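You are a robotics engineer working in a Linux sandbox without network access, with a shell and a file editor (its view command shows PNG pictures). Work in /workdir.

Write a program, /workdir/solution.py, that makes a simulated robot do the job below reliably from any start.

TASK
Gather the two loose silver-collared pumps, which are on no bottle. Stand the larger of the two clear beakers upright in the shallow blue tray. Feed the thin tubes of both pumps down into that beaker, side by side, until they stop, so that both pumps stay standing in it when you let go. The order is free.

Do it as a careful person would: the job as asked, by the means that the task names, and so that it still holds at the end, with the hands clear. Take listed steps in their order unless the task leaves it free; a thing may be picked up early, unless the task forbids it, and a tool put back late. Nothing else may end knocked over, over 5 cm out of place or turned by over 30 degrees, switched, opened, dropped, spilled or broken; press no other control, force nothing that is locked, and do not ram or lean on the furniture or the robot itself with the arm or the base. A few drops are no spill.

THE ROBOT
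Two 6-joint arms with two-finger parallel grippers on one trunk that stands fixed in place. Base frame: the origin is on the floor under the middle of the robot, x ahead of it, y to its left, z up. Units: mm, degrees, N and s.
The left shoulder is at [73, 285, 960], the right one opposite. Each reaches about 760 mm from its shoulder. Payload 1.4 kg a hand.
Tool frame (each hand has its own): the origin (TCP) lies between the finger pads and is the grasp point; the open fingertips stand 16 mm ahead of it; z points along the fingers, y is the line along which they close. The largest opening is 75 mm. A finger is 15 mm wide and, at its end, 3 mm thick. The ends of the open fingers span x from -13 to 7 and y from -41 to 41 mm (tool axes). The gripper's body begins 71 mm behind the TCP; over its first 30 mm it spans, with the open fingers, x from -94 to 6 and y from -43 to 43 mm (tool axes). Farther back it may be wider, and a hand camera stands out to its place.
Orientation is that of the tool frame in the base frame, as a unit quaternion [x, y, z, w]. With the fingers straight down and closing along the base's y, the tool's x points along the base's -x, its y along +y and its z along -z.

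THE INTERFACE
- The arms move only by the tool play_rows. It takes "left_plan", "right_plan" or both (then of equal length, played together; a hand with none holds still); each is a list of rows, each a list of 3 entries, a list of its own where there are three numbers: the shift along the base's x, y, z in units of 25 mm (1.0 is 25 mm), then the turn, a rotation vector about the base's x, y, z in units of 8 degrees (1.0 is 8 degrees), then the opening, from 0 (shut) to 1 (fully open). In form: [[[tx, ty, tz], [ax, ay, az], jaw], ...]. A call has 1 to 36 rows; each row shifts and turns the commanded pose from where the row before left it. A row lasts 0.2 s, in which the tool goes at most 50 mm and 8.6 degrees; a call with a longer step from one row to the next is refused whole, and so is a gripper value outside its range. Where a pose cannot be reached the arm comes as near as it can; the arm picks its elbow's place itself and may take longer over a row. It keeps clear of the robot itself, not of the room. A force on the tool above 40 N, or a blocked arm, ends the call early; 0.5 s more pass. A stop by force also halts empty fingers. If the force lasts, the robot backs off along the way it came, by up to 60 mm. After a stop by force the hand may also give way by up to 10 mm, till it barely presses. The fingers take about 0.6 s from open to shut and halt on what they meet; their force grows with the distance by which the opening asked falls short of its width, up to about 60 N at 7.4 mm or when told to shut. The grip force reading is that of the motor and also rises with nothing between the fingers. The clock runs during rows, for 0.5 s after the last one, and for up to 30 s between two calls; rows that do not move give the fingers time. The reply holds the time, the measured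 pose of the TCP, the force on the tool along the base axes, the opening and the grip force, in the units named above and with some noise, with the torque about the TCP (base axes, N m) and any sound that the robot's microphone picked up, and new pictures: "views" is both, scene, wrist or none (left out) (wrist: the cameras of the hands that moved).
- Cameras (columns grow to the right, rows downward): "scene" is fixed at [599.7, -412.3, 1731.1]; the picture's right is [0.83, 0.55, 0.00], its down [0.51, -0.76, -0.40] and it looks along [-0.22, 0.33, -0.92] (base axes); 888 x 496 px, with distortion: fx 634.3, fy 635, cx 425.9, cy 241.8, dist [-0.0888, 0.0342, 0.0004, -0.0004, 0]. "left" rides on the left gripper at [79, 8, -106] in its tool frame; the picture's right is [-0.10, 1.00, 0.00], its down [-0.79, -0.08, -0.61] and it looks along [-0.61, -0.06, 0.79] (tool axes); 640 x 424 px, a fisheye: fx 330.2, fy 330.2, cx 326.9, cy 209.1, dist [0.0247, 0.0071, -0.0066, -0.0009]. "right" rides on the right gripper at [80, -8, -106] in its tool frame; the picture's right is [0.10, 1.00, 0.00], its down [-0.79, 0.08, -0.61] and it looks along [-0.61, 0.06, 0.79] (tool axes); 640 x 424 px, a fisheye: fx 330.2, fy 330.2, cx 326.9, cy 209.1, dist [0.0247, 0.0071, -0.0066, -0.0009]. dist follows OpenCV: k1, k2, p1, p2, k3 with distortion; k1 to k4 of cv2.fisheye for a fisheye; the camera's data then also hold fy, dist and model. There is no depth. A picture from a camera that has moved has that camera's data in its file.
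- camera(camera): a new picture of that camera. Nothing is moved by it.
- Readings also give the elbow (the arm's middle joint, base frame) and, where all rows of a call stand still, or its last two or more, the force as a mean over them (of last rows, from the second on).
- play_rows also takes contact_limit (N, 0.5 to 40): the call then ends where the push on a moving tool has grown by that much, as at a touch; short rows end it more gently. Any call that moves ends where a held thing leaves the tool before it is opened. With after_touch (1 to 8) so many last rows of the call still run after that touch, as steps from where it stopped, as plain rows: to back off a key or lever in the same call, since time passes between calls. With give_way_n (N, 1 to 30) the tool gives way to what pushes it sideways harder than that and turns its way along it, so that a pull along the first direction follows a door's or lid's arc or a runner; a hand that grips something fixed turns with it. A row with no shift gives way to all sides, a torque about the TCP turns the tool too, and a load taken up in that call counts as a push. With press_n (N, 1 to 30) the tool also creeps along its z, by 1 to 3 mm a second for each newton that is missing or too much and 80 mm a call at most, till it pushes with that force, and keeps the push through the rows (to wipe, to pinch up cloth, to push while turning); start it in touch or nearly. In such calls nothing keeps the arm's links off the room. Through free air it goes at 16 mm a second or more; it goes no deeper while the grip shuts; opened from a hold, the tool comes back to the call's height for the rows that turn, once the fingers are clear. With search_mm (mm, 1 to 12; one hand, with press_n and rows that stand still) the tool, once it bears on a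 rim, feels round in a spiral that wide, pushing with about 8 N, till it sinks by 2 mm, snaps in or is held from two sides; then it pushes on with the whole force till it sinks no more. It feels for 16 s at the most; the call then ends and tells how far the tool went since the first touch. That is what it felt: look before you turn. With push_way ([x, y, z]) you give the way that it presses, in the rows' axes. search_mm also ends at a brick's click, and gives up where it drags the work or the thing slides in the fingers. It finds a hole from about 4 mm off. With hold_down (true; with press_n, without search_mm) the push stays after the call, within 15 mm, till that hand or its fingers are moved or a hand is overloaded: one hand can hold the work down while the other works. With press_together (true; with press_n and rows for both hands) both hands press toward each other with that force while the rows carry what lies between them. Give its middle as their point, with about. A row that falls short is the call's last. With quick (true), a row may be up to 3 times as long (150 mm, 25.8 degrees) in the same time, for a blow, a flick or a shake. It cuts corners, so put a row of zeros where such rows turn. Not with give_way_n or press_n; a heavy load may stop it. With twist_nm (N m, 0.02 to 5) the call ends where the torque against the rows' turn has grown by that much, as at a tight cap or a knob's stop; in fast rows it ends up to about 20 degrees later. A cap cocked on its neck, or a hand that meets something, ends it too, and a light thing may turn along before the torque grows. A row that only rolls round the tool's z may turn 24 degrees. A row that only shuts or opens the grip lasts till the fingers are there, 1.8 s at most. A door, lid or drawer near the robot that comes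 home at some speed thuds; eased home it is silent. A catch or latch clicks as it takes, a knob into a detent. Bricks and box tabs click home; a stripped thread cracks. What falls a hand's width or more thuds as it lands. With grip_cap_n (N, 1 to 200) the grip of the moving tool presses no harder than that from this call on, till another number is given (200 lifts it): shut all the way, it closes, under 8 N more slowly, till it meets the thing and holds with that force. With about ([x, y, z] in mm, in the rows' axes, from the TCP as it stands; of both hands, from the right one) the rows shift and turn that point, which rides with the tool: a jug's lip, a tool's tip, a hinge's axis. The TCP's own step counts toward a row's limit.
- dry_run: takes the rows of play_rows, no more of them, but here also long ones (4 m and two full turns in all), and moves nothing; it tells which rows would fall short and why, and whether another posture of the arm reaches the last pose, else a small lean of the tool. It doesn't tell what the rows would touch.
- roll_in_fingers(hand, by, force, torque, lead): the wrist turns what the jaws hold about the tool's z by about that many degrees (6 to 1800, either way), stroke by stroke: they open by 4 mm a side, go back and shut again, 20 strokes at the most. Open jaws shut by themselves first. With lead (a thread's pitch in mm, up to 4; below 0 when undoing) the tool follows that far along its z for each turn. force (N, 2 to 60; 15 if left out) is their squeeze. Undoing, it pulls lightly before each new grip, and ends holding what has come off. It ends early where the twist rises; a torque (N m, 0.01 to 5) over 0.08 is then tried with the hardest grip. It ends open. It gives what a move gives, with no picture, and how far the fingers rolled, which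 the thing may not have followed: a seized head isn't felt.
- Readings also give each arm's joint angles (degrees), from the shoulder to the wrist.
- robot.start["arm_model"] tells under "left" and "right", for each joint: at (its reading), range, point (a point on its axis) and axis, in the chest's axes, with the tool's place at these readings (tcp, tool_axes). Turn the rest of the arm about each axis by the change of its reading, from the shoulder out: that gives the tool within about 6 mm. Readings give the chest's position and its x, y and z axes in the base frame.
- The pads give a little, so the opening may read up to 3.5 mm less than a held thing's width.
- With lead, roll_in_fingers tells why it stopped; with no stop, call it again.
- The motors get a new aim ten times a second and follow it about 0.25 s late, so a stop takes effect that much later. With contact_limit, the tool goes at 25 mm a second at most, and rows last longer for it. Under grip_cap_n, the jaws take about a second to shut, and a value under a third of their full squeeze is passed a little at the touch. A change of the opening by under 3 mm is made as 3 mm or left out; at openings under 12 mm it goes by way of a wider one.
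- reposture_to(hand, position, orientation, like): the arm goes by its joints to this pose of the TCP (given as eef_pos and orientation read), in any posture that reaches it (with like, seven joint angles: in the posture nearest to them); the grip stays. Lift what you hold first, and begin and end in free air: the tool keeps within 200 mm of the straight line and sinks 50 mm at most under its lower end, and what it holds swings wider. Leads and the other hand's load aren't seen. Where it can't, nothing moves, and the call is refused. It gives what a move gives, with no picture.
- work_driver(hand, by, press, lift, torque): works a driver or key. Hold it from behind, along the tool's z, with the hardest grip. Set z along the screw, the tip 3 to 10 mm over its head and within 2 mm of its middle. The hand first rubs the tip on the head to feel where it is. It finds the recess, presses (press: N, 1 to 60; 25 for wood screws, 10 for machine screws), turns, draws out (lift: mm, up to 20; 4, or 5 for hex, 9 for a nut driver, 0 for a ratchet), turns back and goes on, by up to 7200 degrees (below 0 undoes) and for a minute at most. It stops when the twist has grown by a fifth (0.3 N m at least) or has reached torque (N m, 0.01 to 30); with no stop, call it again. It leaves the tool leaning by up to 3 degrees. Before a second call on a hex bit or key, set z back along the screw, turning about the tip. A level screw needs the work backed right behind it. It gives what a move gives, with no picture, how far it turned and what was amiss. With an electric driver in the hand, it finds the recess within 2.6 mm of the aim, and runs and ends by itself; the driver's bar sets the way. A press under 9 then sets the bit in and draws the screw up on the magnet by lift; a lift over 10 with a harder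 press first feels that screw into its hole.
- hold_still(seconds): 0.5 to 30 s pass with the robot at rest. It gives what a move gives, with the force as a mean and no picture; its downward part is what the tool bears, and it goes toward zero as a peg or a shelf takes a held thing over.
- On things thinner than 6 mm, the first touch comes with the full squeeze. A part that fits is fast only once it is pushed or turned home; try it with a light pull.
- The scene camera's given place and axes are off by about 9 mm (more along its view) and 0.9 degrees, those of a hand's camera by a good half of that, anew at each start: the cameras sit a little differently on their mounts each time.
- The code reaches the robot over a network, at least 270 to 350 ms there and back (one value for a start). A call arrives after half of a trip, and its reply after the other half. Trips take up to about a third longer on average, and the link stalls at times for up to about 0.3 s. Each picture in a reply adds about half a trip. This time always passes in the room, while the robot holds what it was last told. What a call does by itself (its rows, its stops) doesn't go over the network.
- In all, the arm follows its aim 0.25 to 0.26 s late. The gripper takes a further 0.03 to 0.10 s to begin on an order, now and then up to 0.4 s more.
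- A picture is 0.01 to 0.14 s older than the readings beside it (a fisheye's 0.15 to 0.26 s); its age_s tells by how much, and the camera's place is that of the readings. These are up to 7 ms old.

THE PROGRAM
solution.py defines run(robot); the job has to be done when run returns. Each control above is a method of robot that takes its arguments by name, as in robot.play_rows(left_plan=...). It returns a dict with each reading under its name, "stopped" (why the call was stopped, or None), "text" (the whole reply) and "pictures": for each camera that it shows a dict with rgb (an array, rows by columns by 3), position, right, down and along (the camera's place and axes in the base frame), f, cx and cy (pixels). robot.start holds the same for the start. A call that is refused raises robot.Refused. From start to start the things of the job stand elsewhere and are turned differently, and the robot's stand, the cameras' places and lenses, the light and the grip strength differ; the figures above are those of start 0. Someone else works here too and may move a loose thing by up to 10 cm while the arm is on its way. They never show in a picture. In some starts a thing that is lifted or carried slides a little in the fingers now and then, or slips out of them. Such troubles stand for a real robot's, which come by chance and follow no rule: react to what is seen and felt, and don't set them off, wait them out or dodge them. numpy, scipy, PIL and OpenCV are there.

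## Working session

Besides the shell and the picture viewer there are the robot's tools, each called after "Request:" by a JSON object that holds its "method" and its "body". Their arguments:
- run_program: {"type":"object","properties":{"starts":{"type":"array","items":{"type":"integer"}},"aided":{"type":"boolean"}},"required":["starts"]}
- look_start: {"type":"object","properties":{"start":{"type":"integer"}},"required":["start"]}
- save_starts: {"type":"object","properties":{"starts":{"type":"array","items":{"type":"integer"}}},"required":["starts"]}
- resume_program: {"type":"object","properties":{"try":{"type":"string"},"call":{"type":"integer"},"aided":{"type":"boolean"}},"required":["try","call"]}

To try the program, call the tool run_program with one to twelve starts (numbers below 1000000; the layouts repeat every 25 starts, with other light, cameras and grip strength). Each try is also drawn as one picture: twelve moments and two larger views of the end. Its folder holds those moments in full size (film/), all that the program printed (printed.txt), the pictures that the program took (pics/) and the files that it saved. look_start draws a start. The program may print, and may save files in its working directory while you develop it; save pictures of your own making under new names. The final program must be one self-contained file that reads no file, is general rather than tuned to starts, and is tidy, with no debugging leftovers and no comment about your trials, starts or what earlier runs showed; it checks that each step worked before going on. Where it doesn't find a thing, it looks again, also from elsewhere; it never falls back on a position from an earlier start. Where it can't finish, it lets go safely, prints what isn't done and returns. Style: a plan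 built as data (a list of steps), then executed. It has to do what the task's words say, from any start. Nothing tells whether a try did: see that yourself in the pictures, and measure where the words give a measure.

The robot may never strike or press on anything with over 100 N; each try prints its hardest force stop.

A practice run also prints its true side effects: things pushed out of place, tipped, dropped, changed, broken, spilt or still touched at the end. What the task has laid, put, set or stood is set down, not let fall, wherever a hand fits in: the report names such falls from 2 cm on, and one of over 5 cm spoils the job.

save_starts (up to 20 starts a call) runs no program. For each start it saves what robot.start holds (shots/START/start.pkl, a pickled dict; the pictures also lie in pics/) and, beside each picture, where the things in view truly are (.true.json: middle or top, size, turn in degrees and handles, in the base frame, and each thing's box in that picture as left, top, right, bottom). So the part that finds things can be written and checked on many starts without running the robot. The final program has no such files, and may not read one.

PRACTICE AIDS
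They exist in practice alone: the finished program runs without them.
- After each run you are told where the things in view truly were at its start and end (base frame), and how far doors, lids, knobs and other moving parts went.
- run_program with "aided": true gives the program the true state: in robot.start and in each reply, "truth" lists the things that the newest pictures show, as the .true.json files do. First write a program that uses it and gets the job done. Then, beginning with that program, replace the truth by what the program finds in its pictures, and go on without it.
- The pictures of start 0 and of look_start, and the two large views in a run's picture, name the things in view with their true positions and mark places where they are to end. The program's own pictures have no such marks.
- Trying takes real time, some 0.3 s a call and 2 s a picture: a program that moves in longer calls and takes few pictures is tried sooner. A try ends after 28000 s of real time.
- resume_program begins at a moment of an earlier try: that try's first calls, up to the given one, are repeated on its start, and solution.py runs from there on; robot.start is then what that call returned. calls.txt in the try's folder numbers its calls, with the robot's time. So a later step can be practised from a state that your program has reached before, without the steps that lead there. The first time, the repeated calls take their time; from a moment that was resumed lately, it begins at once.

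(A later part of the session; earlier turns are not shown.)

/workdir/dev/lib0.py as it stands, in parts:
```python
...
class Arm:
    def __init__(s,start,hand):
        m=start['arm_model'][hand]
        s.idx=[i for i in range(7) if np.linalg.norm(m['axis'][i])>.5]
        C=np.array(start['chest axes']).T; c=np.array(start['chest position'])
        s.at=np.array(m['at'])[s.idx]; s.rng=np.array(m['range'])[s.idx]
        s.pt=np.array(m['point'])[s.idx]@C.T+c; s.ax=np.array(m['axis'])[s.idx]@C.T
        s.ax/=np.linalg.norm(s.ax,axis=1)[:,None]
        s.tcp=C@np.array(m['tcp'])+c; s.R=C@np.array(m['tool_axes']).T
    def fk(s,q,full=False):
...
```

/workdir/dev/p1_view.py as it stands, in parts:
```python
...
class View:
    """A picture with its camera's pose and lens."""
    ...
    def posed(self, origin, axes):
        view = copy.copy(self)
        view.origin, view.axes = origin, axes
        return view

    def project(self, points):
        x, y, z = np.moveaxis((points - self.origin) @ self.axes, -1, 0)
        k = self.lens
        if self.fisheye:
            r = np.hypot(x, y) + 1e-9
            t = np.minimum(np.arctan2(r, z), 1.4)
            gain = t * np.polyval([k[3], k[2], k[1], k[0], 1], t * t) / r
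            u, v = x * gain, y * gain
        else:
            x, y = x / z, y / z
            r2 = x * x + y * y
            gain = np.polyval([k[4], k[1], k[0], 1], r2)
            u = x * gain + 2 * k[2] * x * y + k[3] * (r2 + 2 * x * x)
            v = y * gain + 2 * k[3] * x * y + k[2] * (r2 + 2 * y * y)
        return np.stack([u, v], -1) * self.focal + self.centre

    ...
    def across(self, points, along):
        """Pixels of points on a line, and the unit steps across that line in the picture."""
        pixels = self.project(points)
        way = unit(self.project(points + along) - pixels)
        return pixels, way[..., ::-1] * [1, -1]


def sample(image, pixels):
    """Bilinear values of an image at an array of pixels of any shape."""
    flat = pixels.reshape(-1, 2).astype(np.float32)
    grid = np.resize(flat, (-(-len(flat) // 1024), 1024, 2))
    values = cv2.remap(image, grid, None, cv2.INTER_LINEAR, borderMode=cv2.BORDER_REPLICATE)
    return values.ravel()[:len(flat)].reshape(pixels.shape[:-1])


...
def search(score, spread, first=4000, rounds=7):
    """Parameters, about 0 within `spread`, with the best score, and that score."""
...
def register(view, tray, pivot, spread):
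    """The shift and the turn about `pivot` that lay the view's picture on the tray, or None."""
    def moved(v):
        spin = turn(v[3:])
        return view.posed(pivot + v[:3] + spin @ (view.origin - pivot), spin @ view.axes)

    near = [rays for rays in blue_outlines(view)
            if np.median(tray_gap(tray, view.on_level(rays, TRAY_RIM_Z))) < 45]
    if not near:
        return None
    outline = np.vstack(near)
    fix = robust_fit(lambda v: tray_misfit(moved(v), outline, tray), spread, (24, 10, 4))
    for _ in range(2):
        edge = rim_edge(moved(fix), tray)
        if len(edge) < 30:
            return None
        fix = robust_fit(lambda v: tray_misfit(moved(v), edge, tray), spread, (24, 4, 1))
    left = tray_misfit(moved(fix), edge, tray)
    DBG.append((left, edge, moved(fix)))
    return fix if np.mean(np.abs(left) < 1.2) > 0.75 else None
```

```bash
cd /workdir
cat > dev/p0_head.py <<'E'
"""Stand the large beaker in the blue tray, then stand both loose pumps in the beaker.

The scene camera finds the things. Every hand picture is laid on the tray, whose size is
known, which tells where that hand truly is. Lengths are in mm and angles in degrees.
"""
import copy
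from collections import namedtuple

import cv2
import numpy as np
from scipy.optimize import least_squares
from scipy.spatial.transform import Rotation

TABLE_Z = 780.0
TRAY_HALF = np.array([120.0, 95.0])
TRAY_CORNER = 13.0
TRAY_FLOOR_Z = 784.0
TRAY_RIM_Z = 802.0
BEAKER_R = 35.0
BEAKER_H = 88.0
BEAKER_FLOOR = 4.0
COLLAR_R = 13.0
HEAD_END = -34.0  # along a pump, from the middle of its collar
TUBE_END = 113.0
WORK_AREA = np.array([260.0, 470.0])  # half sides, about the tray
UP = np.array([0.0, 0.0, 1.0])

Pose = namedtuple("Pose", "at axes")
Tray = namedtuple("Tray", "centre yaw")
Beaker = namedtuple("Beaker", "foot axis")
Pump = namedtuple("Pump", "collar way bow")  # way: toward the tube; bow: the tip's offset


class Setback(Exception):
    """Something went wrong that a fresh look and another attempt may mend."""


# ---------------------------------------------------------------- geometry
# Most functions take one thing or a whole batch of them, stacked along the first axis.

def size(v):
    return np.linalg.norm(v, axis=-1)


def unit(v):
    return v / np.maximum(size(v), 1e-9)[..., None]


def turn(degrees):
    """Rotation matrix of a rotation vector."""
    return Rotation.from_rotvec(degrees, degrees=True).as_matrix()


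def turn_of(matrix):
    return Rotation.from_matrix(matrix).as_rotvec(degrees=True)


def toward(a, b):
    """The least rotation that takes the direction a to b."""
    axis = np.cross(a, b)
    return turn(unit(axis) * np.degrees(np.arctan2(size(axis), np.vecdot(a, b)))[..., None])


def heading(degrees):
    a = np.radians(degrees)
    return np.stack([np.cos(a), np.sin(a), 0 * a], -1)


def bearing(v):
    return np.degrees(np.arctan2(v[..., 1], v[..., 0]))


def tool_axes(yaw, pitch):
    """Fingers down, swung forward by `pitch` (the camera goes under), then turned by `yaw`."""
    return turn(np.multiply.outer(yaw, UP)) @ turn(np.multiply.outer(180 - pitch, [0, 1, 0]))


def raised(pose, height):
    return Pose(pose.at + np.multiply.outer(height, UP), pose.axes)


def carried(pose, thing):
    """A thing that is given in a pose's frame, in the world's."""
    point, *ways = (np.matvec(pose.axes, part) for part in thing)
    return type(thing)(point + pose.at, *ways)


def relative(pose, thing):
    """A thing that is given in the world's frame, in a pose's."""
    point, *ways = thing
    return type(thing)(*(np.vecmat(part, pose.axes) for part in (point - pose.at, *ways)))


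def pick(batch, index):
    return type(batch)(*(part[index] for part in batch))


def grid(*choices):
    """All combinations of the choices, as one array for each."""
    return [part.ravel().astype(float) for part in np.meshgrid(*choices, indexing="ij")]


E
python3 - <<'E'
import re
s=open('/workdir/dev/p1_view.py').read()
s=s.replace("    DBG.append((left, edge, moved(fix)))\n","")
open('/workdir/dev/p1_view.py','w').write(s)
E
cat > dev/p3_arm.py <<'E'
# ---------------------------------------------------------------- the hand's shape

FULL_OPENING = 75.0


def finger_points(opening):
    """Points on each of the two fingers, in the tool frame."""
    z, back, out = grid(np.linspace(-70, 16, 13), [0, 0.5, 1], [0, 1])
    x = 6.5 + back * np.interp(z, [-70, -45, 16], [-75, -57, -13])
    y = opening / 2 + out * np.interp(z, [-60, -43, -12, 16], [24, 20.5, 7.5, 3])
    return [np.c_[x, y, z], np.c_[x, -y, z]]


def body_points():
    return np.transpose(grid(np.linspace(-94, 6, 6), np.linspace(-45, 45, 5), [-71, -101]))


def hand_points(pose, opening):
    """Points on the fingers, the body and the camera of a hand at a pose."""
    camera = np.transpose(grid([55, 100], [-28, 0, 28], [-92, -135]))
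    points = np.vstack([*finger_points(opening), body_points(), camera])
    return pose.at[..., None, :] + points @ pose.axes.mT


def finger_score(view, opening, shifts):
    """How sharply the fingers' outline shows in a view in the tool frame, for camera shifts."""
    edges = [([6.5, 2.7, 15.3], [6.5, 7.4, -11.6], 10), ([6.5, 7.4, -11.6], [6.5, 20.5, -43.4], 6),
             ([6.5, 0, 15.3], [-6.5, 0, 15.3], 4), ([-6.5, 0, 15.3], [-31.3, 0, -19.4], 10),
             ([6.5, 1.2, 15.3], [6.5, 1.8, 15.3], 3)]
    points = np.vstack([np.linspace(a, b, count + 2)[1:-1] for a, b, count in edges]) + [0, opening / 2, 0]
    along = np.vstack([np.tile(unit(np.subtract(b, a)), (count, 1)) for a, b, count in edges])
    points, along = (np.vstack([part, part * [1, -1, 1]]) for part in (points, along))
    pixels, step = view.across(points - shifts[:, None], along)
    light, tint = (sample(image, pixels + 1.5 * step) - sample(image, pixels - 1.5 * step)
                   for image in (view.light, view.tint))
    return np.sqrt(np.minimum(np.hypot(light, 2 * tint), 0.5)).mean(axis=1)


# ---------------------------------------------------------------- the arms

class Linkage:
    """An arm's kinematics, in the frame of its readings."""

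    def __init__(self, start, name):
        model = start["arm_model"][name]
        chest = Pose(np.array(start["chest position"]), np.array(start["chest axes"]).T)
        self.used = size(np.array(model["axis"])) > 0.5
        self.zero = np.array(model["at"])[self.used]
        self.low, self.high = np.array(model["range"])[self.used].T
        self.points = np.array(model["point"])[self.used] @ chest.axes.T + chest.at
        self.axes = unit(np.array(model["axis"])[self.used] @ chest.axes.T)
        self.tool = Pose(chest.axes @ model["tcp"] + chest.at, chest.axes @ np.array(model["tool_axes"]).T)

    def chain(self, joints):
        """The tool's pose, and a point on and the way of each joint's axis."""
        link = Pose(np.zeros(3), np.broadcast_to(np.eye(3), (*joints.shape[:-1], 3, 3)))
        points, axes = [], []
        for point, axis, angle in zip(self.points, self.axes, (joints - self.zero).T):
            points.append(link.at + link.axes @ point)
            axes.append(link.axes @ axis)
            spin = link.axes @ turn(np.multiply.outer(angle, axis))
            link = Pose(points[-1] - spin @ point, spin)
        tool = Pose(link.at + link.axes @ self.tool.at, link.axes @ self.tool.axes)
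        return tool, np.stack(points, -2), np.stack(axes, -2)

    def solve(self, pose, seed=(0, 30, 80, 30, 90, 0)):
        """Joint angles for a pose, and their least distance from a limit (-1 if out of reach)."""
        joints = np.broadcast_to(np.array(seed, float), (*pose.at.shape[:-1], 6))
        for _ in range(30):
            tool, points, axes = self.chain(joints)
            miss = np.concatenate([pose.at - tool.at, 3 * turn_of(pose.axes @ tool.axes.mT)], -1)
            if size(miss).max() < 0.05:
                break
            slope = np.concatenate([np.radians(np.cross(axes, tool.at[..., None, :] - points)), 3 * axes], -1)
            step = np.linalg.solve(slope @ slope.mT + 0.02 * np.eye(6), slope @ miss[..., None])[..., 0]
            step *= 25 / np.maximum(size(step), 25)[..., None]
            joints = np.clip(joints + step, self.low, self.high)
        margin = np.minimum(joints - self.low, self.high - joints).min(axis=-1)
        return joints, np.where(size(miss) < 1, margin, -1)


class Arm:
    """Moves a hand to poses in the world's frame, which is the scene camera's."""

    FRICTION = np.array([0.3, 0.55, 0.65, 0.4, 0.3, 0.4])  # how far each joint trails its command
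    MARGIN = 3.0  # kept from the joints' limits

    def __init__(self, robot, name):
        self.robot, self.name = robot, name
        self.side = 1 if name == "left" else -1
        self.links = Linkage(robot.start, name)
        self.error = Pose(np.zeros(3), np.eye(3))  # the hand's true pose less its reading
        self.checked_at = None  # the joint angles at which that was last measured
        self.mount = np.zeros(3)  # the camera's true place on the hand less its given one
        self.lag = np.zeros(6)
        self.held = None  # a thing in the tool frame
        self.note(robot.start)
        self.opening = self.width

    def note(self, reply):
        self.reading = Pose(np.array(reply[f"{self.name}_eef_pos"]),
                            Rotation.from_quat(reply[f"{self.name}_orientation"]).as_matrix())
        angles = np.array(reply[f"{self.name}_joint angles"])[self.links.used]
        self.joints = self.links.solve(self.reading, angles)[0]
        self.width = reply[f"{self.name}_grip_width"]

    @property
    def pose(self):
        return Pose(self.reading.at + self.error.at, self.error.axes @ self.reading.axes)

    def solve(self, pose):
        return self.links.solve(Pose(pose.at - self.error.at, self.error.axes.T @ pose.axes))

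    def eased(self, pose):
        """The pose, leaning outward no more than the arm needs in order to reach it."""
        leans = np.arange(0, 50, 2.0)
        hinge = np.cross(heading(bearing(pose.at - self.links.points[0])), UP)
        poses = Pose(np.tile(pose.at, (len(leans), 1)), turn(np.outer(leans, hinge)) @ pose.axes)
        return pick(poses, np.argmax(self.solve(poses)[1] > self.MARGIN + 2))

    def play(self, rows, **options):
        jaw = min(self.opening / FULL_OPENING, 1.0)
        plan = [[(shift / 25).tolist(), (spin / 8).tolist(), jaw] for shift, spin in rows]
        reply = self.robot.play_rows(**{f"{self.name}_plan": plan}, **options)
        self.note(reply)
        return reply

    def rest(self, rows=1, **options):
        return self.play(np.zeros((rows, 2, 3)), **options)

    def follow(self, path, speed, **options):
        """Go through a path of joint angles at `speed` mm a row; False if the move was stopped."""
        before = self.joints
        way = path[-1] - np.vstack([before, path])[-2 if len(path) == 1 else -3]
        ahead = np.sign(way) * np.maximum(self.FRICTION, np.sign(way) * self.lag)
        lag = np.where(np.abs(way) > 0.08, ahead, self.lag)
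        knots = np.vstack([before + self.lag, path + lag])
        times = np.r_[0, np.cumsum(size(tool_steps(self.links.chain(knots)[0]) @ np.eye(3)) @ [1, 4.5])]
        count = int(times[-1] / speed) + 2
        samples = times[-1] * (0.5 - 0.5 * np.cos(np.linspace(0, np.pi, count + 1)))
        joints = np.transpose([np.interp(samples, times, angles) for angles in knots.T])
        rows = tool_steps(self.links.chain(np.vstack([joints, joints[-1]]))[0])
        for part in np.array_split(rows, len(rows) // 36 + 1):
            if self.play(part, **options)["stopped"]:
                self.lag = np.zeros(6)
                return False
        trailing = np.clip(knots[-1] - self.joints, -2 * self.FRICTION, 2 * self.FRICTION)
        self.lag = np.where(np.abs(way) > 2, np.sign(way) * self.FRICTION, trailing)
        return True
E
python3 -c "
import numpy as np; print(np.matvec, np.vecmat, np.vecdot)"
```

```text
<ufunc 'matvec'> <ufunc 'vecmat'> <ufunc 'vecdot'>
```

```bash
cd /workdir; python3 - <<'E'
s=open('dev/p3_arm.py').read()
i=s.index("    def follow(self, path, speed")
s=s[:i]+'''    def grip(self, opening, force=200):
        self.opening = opening
        self.rest(7, grip_cap_n=force)

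    def follow(self, path, speed, **guard):
        """Go through a path of joint angles at up to `speed` mm a row; False if stopped."""
        path = np.vstack([self.joints, path])
        way = path[-1] - path[-6:][0]
        ahead = np.sign(way) * np.maximum(self.FRICTION, np.sign(way) * self.lag)
        knots = path + np.where(np.abs(way) > 0.08, ahead, self.lag)
        knots[0] = self.joints + self.lag
        lengths = np.r_[0, np.cumsum(size(self.links.steps(knots)) @ [1, 4.5])]
        phase = np.linspace(0, np.pi, int(1.6 * lengths[-1] / speed) + 3)
        wanted = lengths[-1] * (1 - np.cos(np.r_[phase, np.pi])) / 2
        rows = self.links.steps(np.transpose([np.interp(wanted, lengths, one) for one in knots.T]))
        for part in np.array_split(rows, len(rows) // 36 + 1):
            if self.play(part, **guard)["stopped"]:
                self.lag = np.zeros(6)
                return False
        trailing = np.clip(knots[-1] - self.joints, -2 * self.FRICTION, 2 * self.FRICTION)
        self.lag = np.where(np.abs(way) > 2, np.sign(way) * self.FRICTION, trailing)
        return True

    def slide(self, goal, within=1.5, speed=15, **guard):
        """Go straight to a pose and make up for friction; False if stopped twice on the way."""
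        stops = 0
        for _ in range(5):
            start = self.pose
            shift, spin = goal.at - start.at, turn_of(goal.axes @ start.axes.T)
            if stops == 2 or max(size(shift), size(spin)) < within:
                break
            parts = np.linspace(0, 1, int(size(shift) / 10 + size(spin) / 3) + 2)[1:, None]
            path, margin = self.solve(Pose(start.at + parts * shift, turn(parts * spin) @ start.axes))
            if margin[-1] < 0:
                raise Setback(f"the {self.name} arm does not reach {goal.at.round()}")
            stops += not self.follow(path, speed, **guard)
        return stops < 2

    def travel(self, goal, height=TRAVEL_Z):
        """Rise to `height`, swing over to a pose and come down on it."""
        def over(pose):
            return self.eased(raised(pose, max(height - pose.at[2], 0)))

        free = (self.slide(over(self.pose), within=20, speed=25)
                and self.follow(np.linspace(self.joints, self.solve(over(goal))[0], 30)[1:], 36)
                and self.slide(self.eased(goal), within=12, speed=25))
        if not free:
            raise Setback(f"the {self.name} arm was stopped on its way")

    def park(self):
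        """Wait off the table, out of the scene camera's and the other arm's way."""
        spot = Pose(np.array([220.0, 400.0 * self.side, 1000.0]), tool_axes(0, 10))
        if size(self.pose.at - spot.at) > 40:
            self.travel(spot)

    def picture(self, reply=None):
        """A view of this hand's camera in the tool frame, with the hand masked."""
        view = View((reply or self.rest(views="wrist"))["pictures"][self.name])
        at, axes = self.reading
        view = view.posed((view.origin - at) @ axes + self.mount, axes.T @ view.axes)
        for part in (*finger_points(self.width), body_points()):
            hull = cv2.convexHull(view.project(part).astype(np.int32))
            cv2.fillConvexPoly(view.open, hull, 0)
            cv2.polylines(view.open, [hull], True, 0, 7)
        return view

    def calibrate(self, views):
        """Find the camera's place on the hand from the open fingers' outline."""
        axes = views[0].axes
        shift, _ = search(lambda v: sum(finger_score(view, self.width, v @ axes.T) for view in views),
                          [11, 11, 20], first=20000)
        self.mount += axes @ shift

    def look(self, tray):
        """A view in the world's frame; where it shows the tray, that corrects the hand's pose."""
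        own = self.picture()
        moved = 40 if self.checked_at is None else np.abs(self.joints - self.checked_at).max()
        spread = np.repeat([25.0, 4.0], 3) * min(0.12 + moved / 45, 1)
        fix = register(own.placed(self.pose), tray, self.pose.at, spread)
        if fix is not None:
            self.error = Pose(self.error.at + fix[:3], turn(fix[3:]) @ self.error.axes)
            self.checked_at = self.joints
        return own.placed(self.pose)


'''
s=s.replace('''    def solve(self, pose, seed=''','''    def steps(self, path):
        """The tool's shift and turn from each of a path's joint angles to the next."""
        at, axes = self.chain(path)[0]
        return np.stack([np.diff(at, axis=0), turn_of(axes[1:] @ axes[:-1].mT)], 1)

    def solve(self, pose, seed=''')
s=s.replace("FULL_OPENING = 75.0\n\n\n","")
open('dev/p3_arm.py','w').write(s)
s=open('dev/p0_head.py').read()
s=s.replace("WORK_AREA =","FULL_OPENING = 75.0\nTRAVEL_Z = 960.0\nWORK_AREA =")
open('dev/p0_head.py','w').write(s)
s=open('dev/p1_view.py').read()
s=s.replace('''    def project(self, points):''','''    def placed(self, pose):
        """A view that is given in the tool frame, with the hand at a pose."""
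        return self.posed(pose.at + pose.axes @ self.origin, pose.axes @ self.axes)

    def project(self, points):''')
s=s.replace('''    return fix if np.mean(np.abs(left) < 1.2) > 0.75 else None
''','''    return fix if np.mean(np.abs(left) < 1.2) > 0.75 else None

''').rstrip('\n')+'\n\n\n'
open('dev/p1_view.py','w').write(s)
E
cat > tmp/t11.py <<'E'
import pickle,time
exec(''.join(open('dev/'+f).read() for f in('p0_head.py','p1_view.py','p3_arm.py')))
np.set_printoptions(precision=1,suppress=True,linewidth=200)
class Rb: start=pickle.load(open('shots/0/start.pkl','rb'))
L,R=Arm(Rb,'left'),Arm(Rb,'right')
print(tool_axes(0,10),L.joints,R.joints)
# observer reach map for right arm: camera looks at target from yaw, elevation, distance
cam=R.picture(Rb.start)
for T in ([405,80,890],[480,0,890],[551,80,890],[551,-52,890],[405,-52,890]):
  print(T)
  for dist in (300,380):
   for el in (25,35,45,55):
    yaw=np.arange(-10,131,10.)
    pitch=90-el-20   # target 18 deg above the picture's middle
    ax=tool_axes(yaw,pitch+0*yaw)
    eye=np.array(T)-dist*(np.cos(np.radians(el))*heading(yaw)-np.sin(np.radians(el))*UP)
    t=time.time();q,m=R.solve(Pose(eye-ax@cam.origin,ax))
    print('  ',dist,el,' '.join('%3d'%x if x>=0 else '  .' for x in m))
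print(time.time()-t)
E
python3 tmp/t11.py
```

```text
[[-1.   0.   0.2]
 [ 0.   1.   0. ]
 [-0.2  0.  -1. ]] [48.9 26.4 72.6 80.6 90.2 48.6] [-48.    3.5  95.7  80.4  90.8 -47.8]
[405, 80, 890]
   300 25   4  23  38  49  56  59  58  59  54  46  34  18   .   .   .
   300 35   .  11  23  32  38  41  42  40  36  30  20   7   .   .   .
   300 45   .   .   3  11  17  19  20  19  16  11   2   .   .   .   .
   300 55   .   .   .   .   .   .   .   .   .   .   .   .   .   .   .
   380 25   .   5  22  34  43  48  49  47  40  30  16   .   .   .   .
   380 35   .   .   8  19  26  30  31  29  24  16   5   .   .   .   .
   380 45   .   .   .   .   5   8   9   8   4   .   .   .   .   .   .
   380 55   .   .   .   .   .   .   .   .   .   .   .   .   .   .   .
[480, 0, 890]
   300 25  27  41  51  58  59  58  59  53  43  30  14   .   .   .   .
   300 35  14  25  33  38  41  42  39  35  28  17   3   .   .   .   .
   300 45   .   5  12  17  20  20  18  15   9   .   .   .   .   .   .
   300 55   .   .   .   .   .   .   .   .   .   .   .   .   .   .   .
   380 25   9  25  37  45  49  49  46  39  28  13   .   .   .   .   .
   380 35   .  11  21  27  30  31  28  22  14   1   .   .   .   .   .
   380 45   .   .   0   6   9   9   7   2   .   .   .   .   .   .   .
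   380 55   .   .   .   .   .   .   .   .   .   .   .   .   .   .   .
[551, 80, 890]
   300 25   .  30  45  54  58  60  58  52  42  25   .   .   .   .   .
   300 35   .   .  16  27  32  34  32  26  13   .   .   .   .   .   .
   300 45   .   .   .   .   .   .   .   .   .   .   .   .   .   .   .
   300 55   .   .   .   .   .   .   .   .   .   .   .   .   .   .   .
   380 25   .  21  37  47  53  54  52  45  33  14   .   .   .   .   .
   380 35   .   .  11  22  28  29  26  20   6   .   .   .   .   .   .
   380 45   .   .   .   .   .   .   .   .   .   .   .   .   .   .   .
   380 55   .   .   .   .   .   .   .   .   .   .   .   .   .   .   .
[551, -52, 890]
   300 25  38  50  57  61  62  60  54  45  31  13   .   .   .   .   .
   300 35  20  30  36  40  40  39  34  26  15   .   .   .   .   .   .
   300 45   .   2  10  14  15  13   9   0   .   .   .   .   .   .   .
   300 55   .   .   .   .   .   .   .   .   .   .   .   .   .   .   .
   380 25  25  38  46  51  52  49  42  31  16   .   .   .   .   .   .
   380 35   7  19  27  31  31  29  23  14   0   .   .   .   .   .   .
   380 45   .   .   0   5   6   3   .   .   .   .   .   .   .   .   .
   380 55   .   .   .   .   .   .   .   .   .   .   .   .   .   .   .
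[405, -52, 890]
   300 25  24  36  45  48  45  44  46  47  38  27  14   0   .   .   .
   300 35  18  26  33  37  40  40  38  34  28  20  10   .   .   .   .
   300 45   8  14  19  22  24  24  23  20  16  11   4   .   .   .   .
   300 55   .   0   3   5   6   6   6   4   2   .   .   .   .   .   .
   380 25   3  14  24  31  36  37  33  25  16   5   .   .   .   .   .
   380 35   .   8  16  21  24  25  22  17  10   1   .   .   .   .   .
   380 45   .   .   4   8  10  10   9   5   0   .   .   .   .   .   .
   380 55   .   .   .   .   .   .   .   .   .   .   .   .   .   .   .
0.008268356323242188
```

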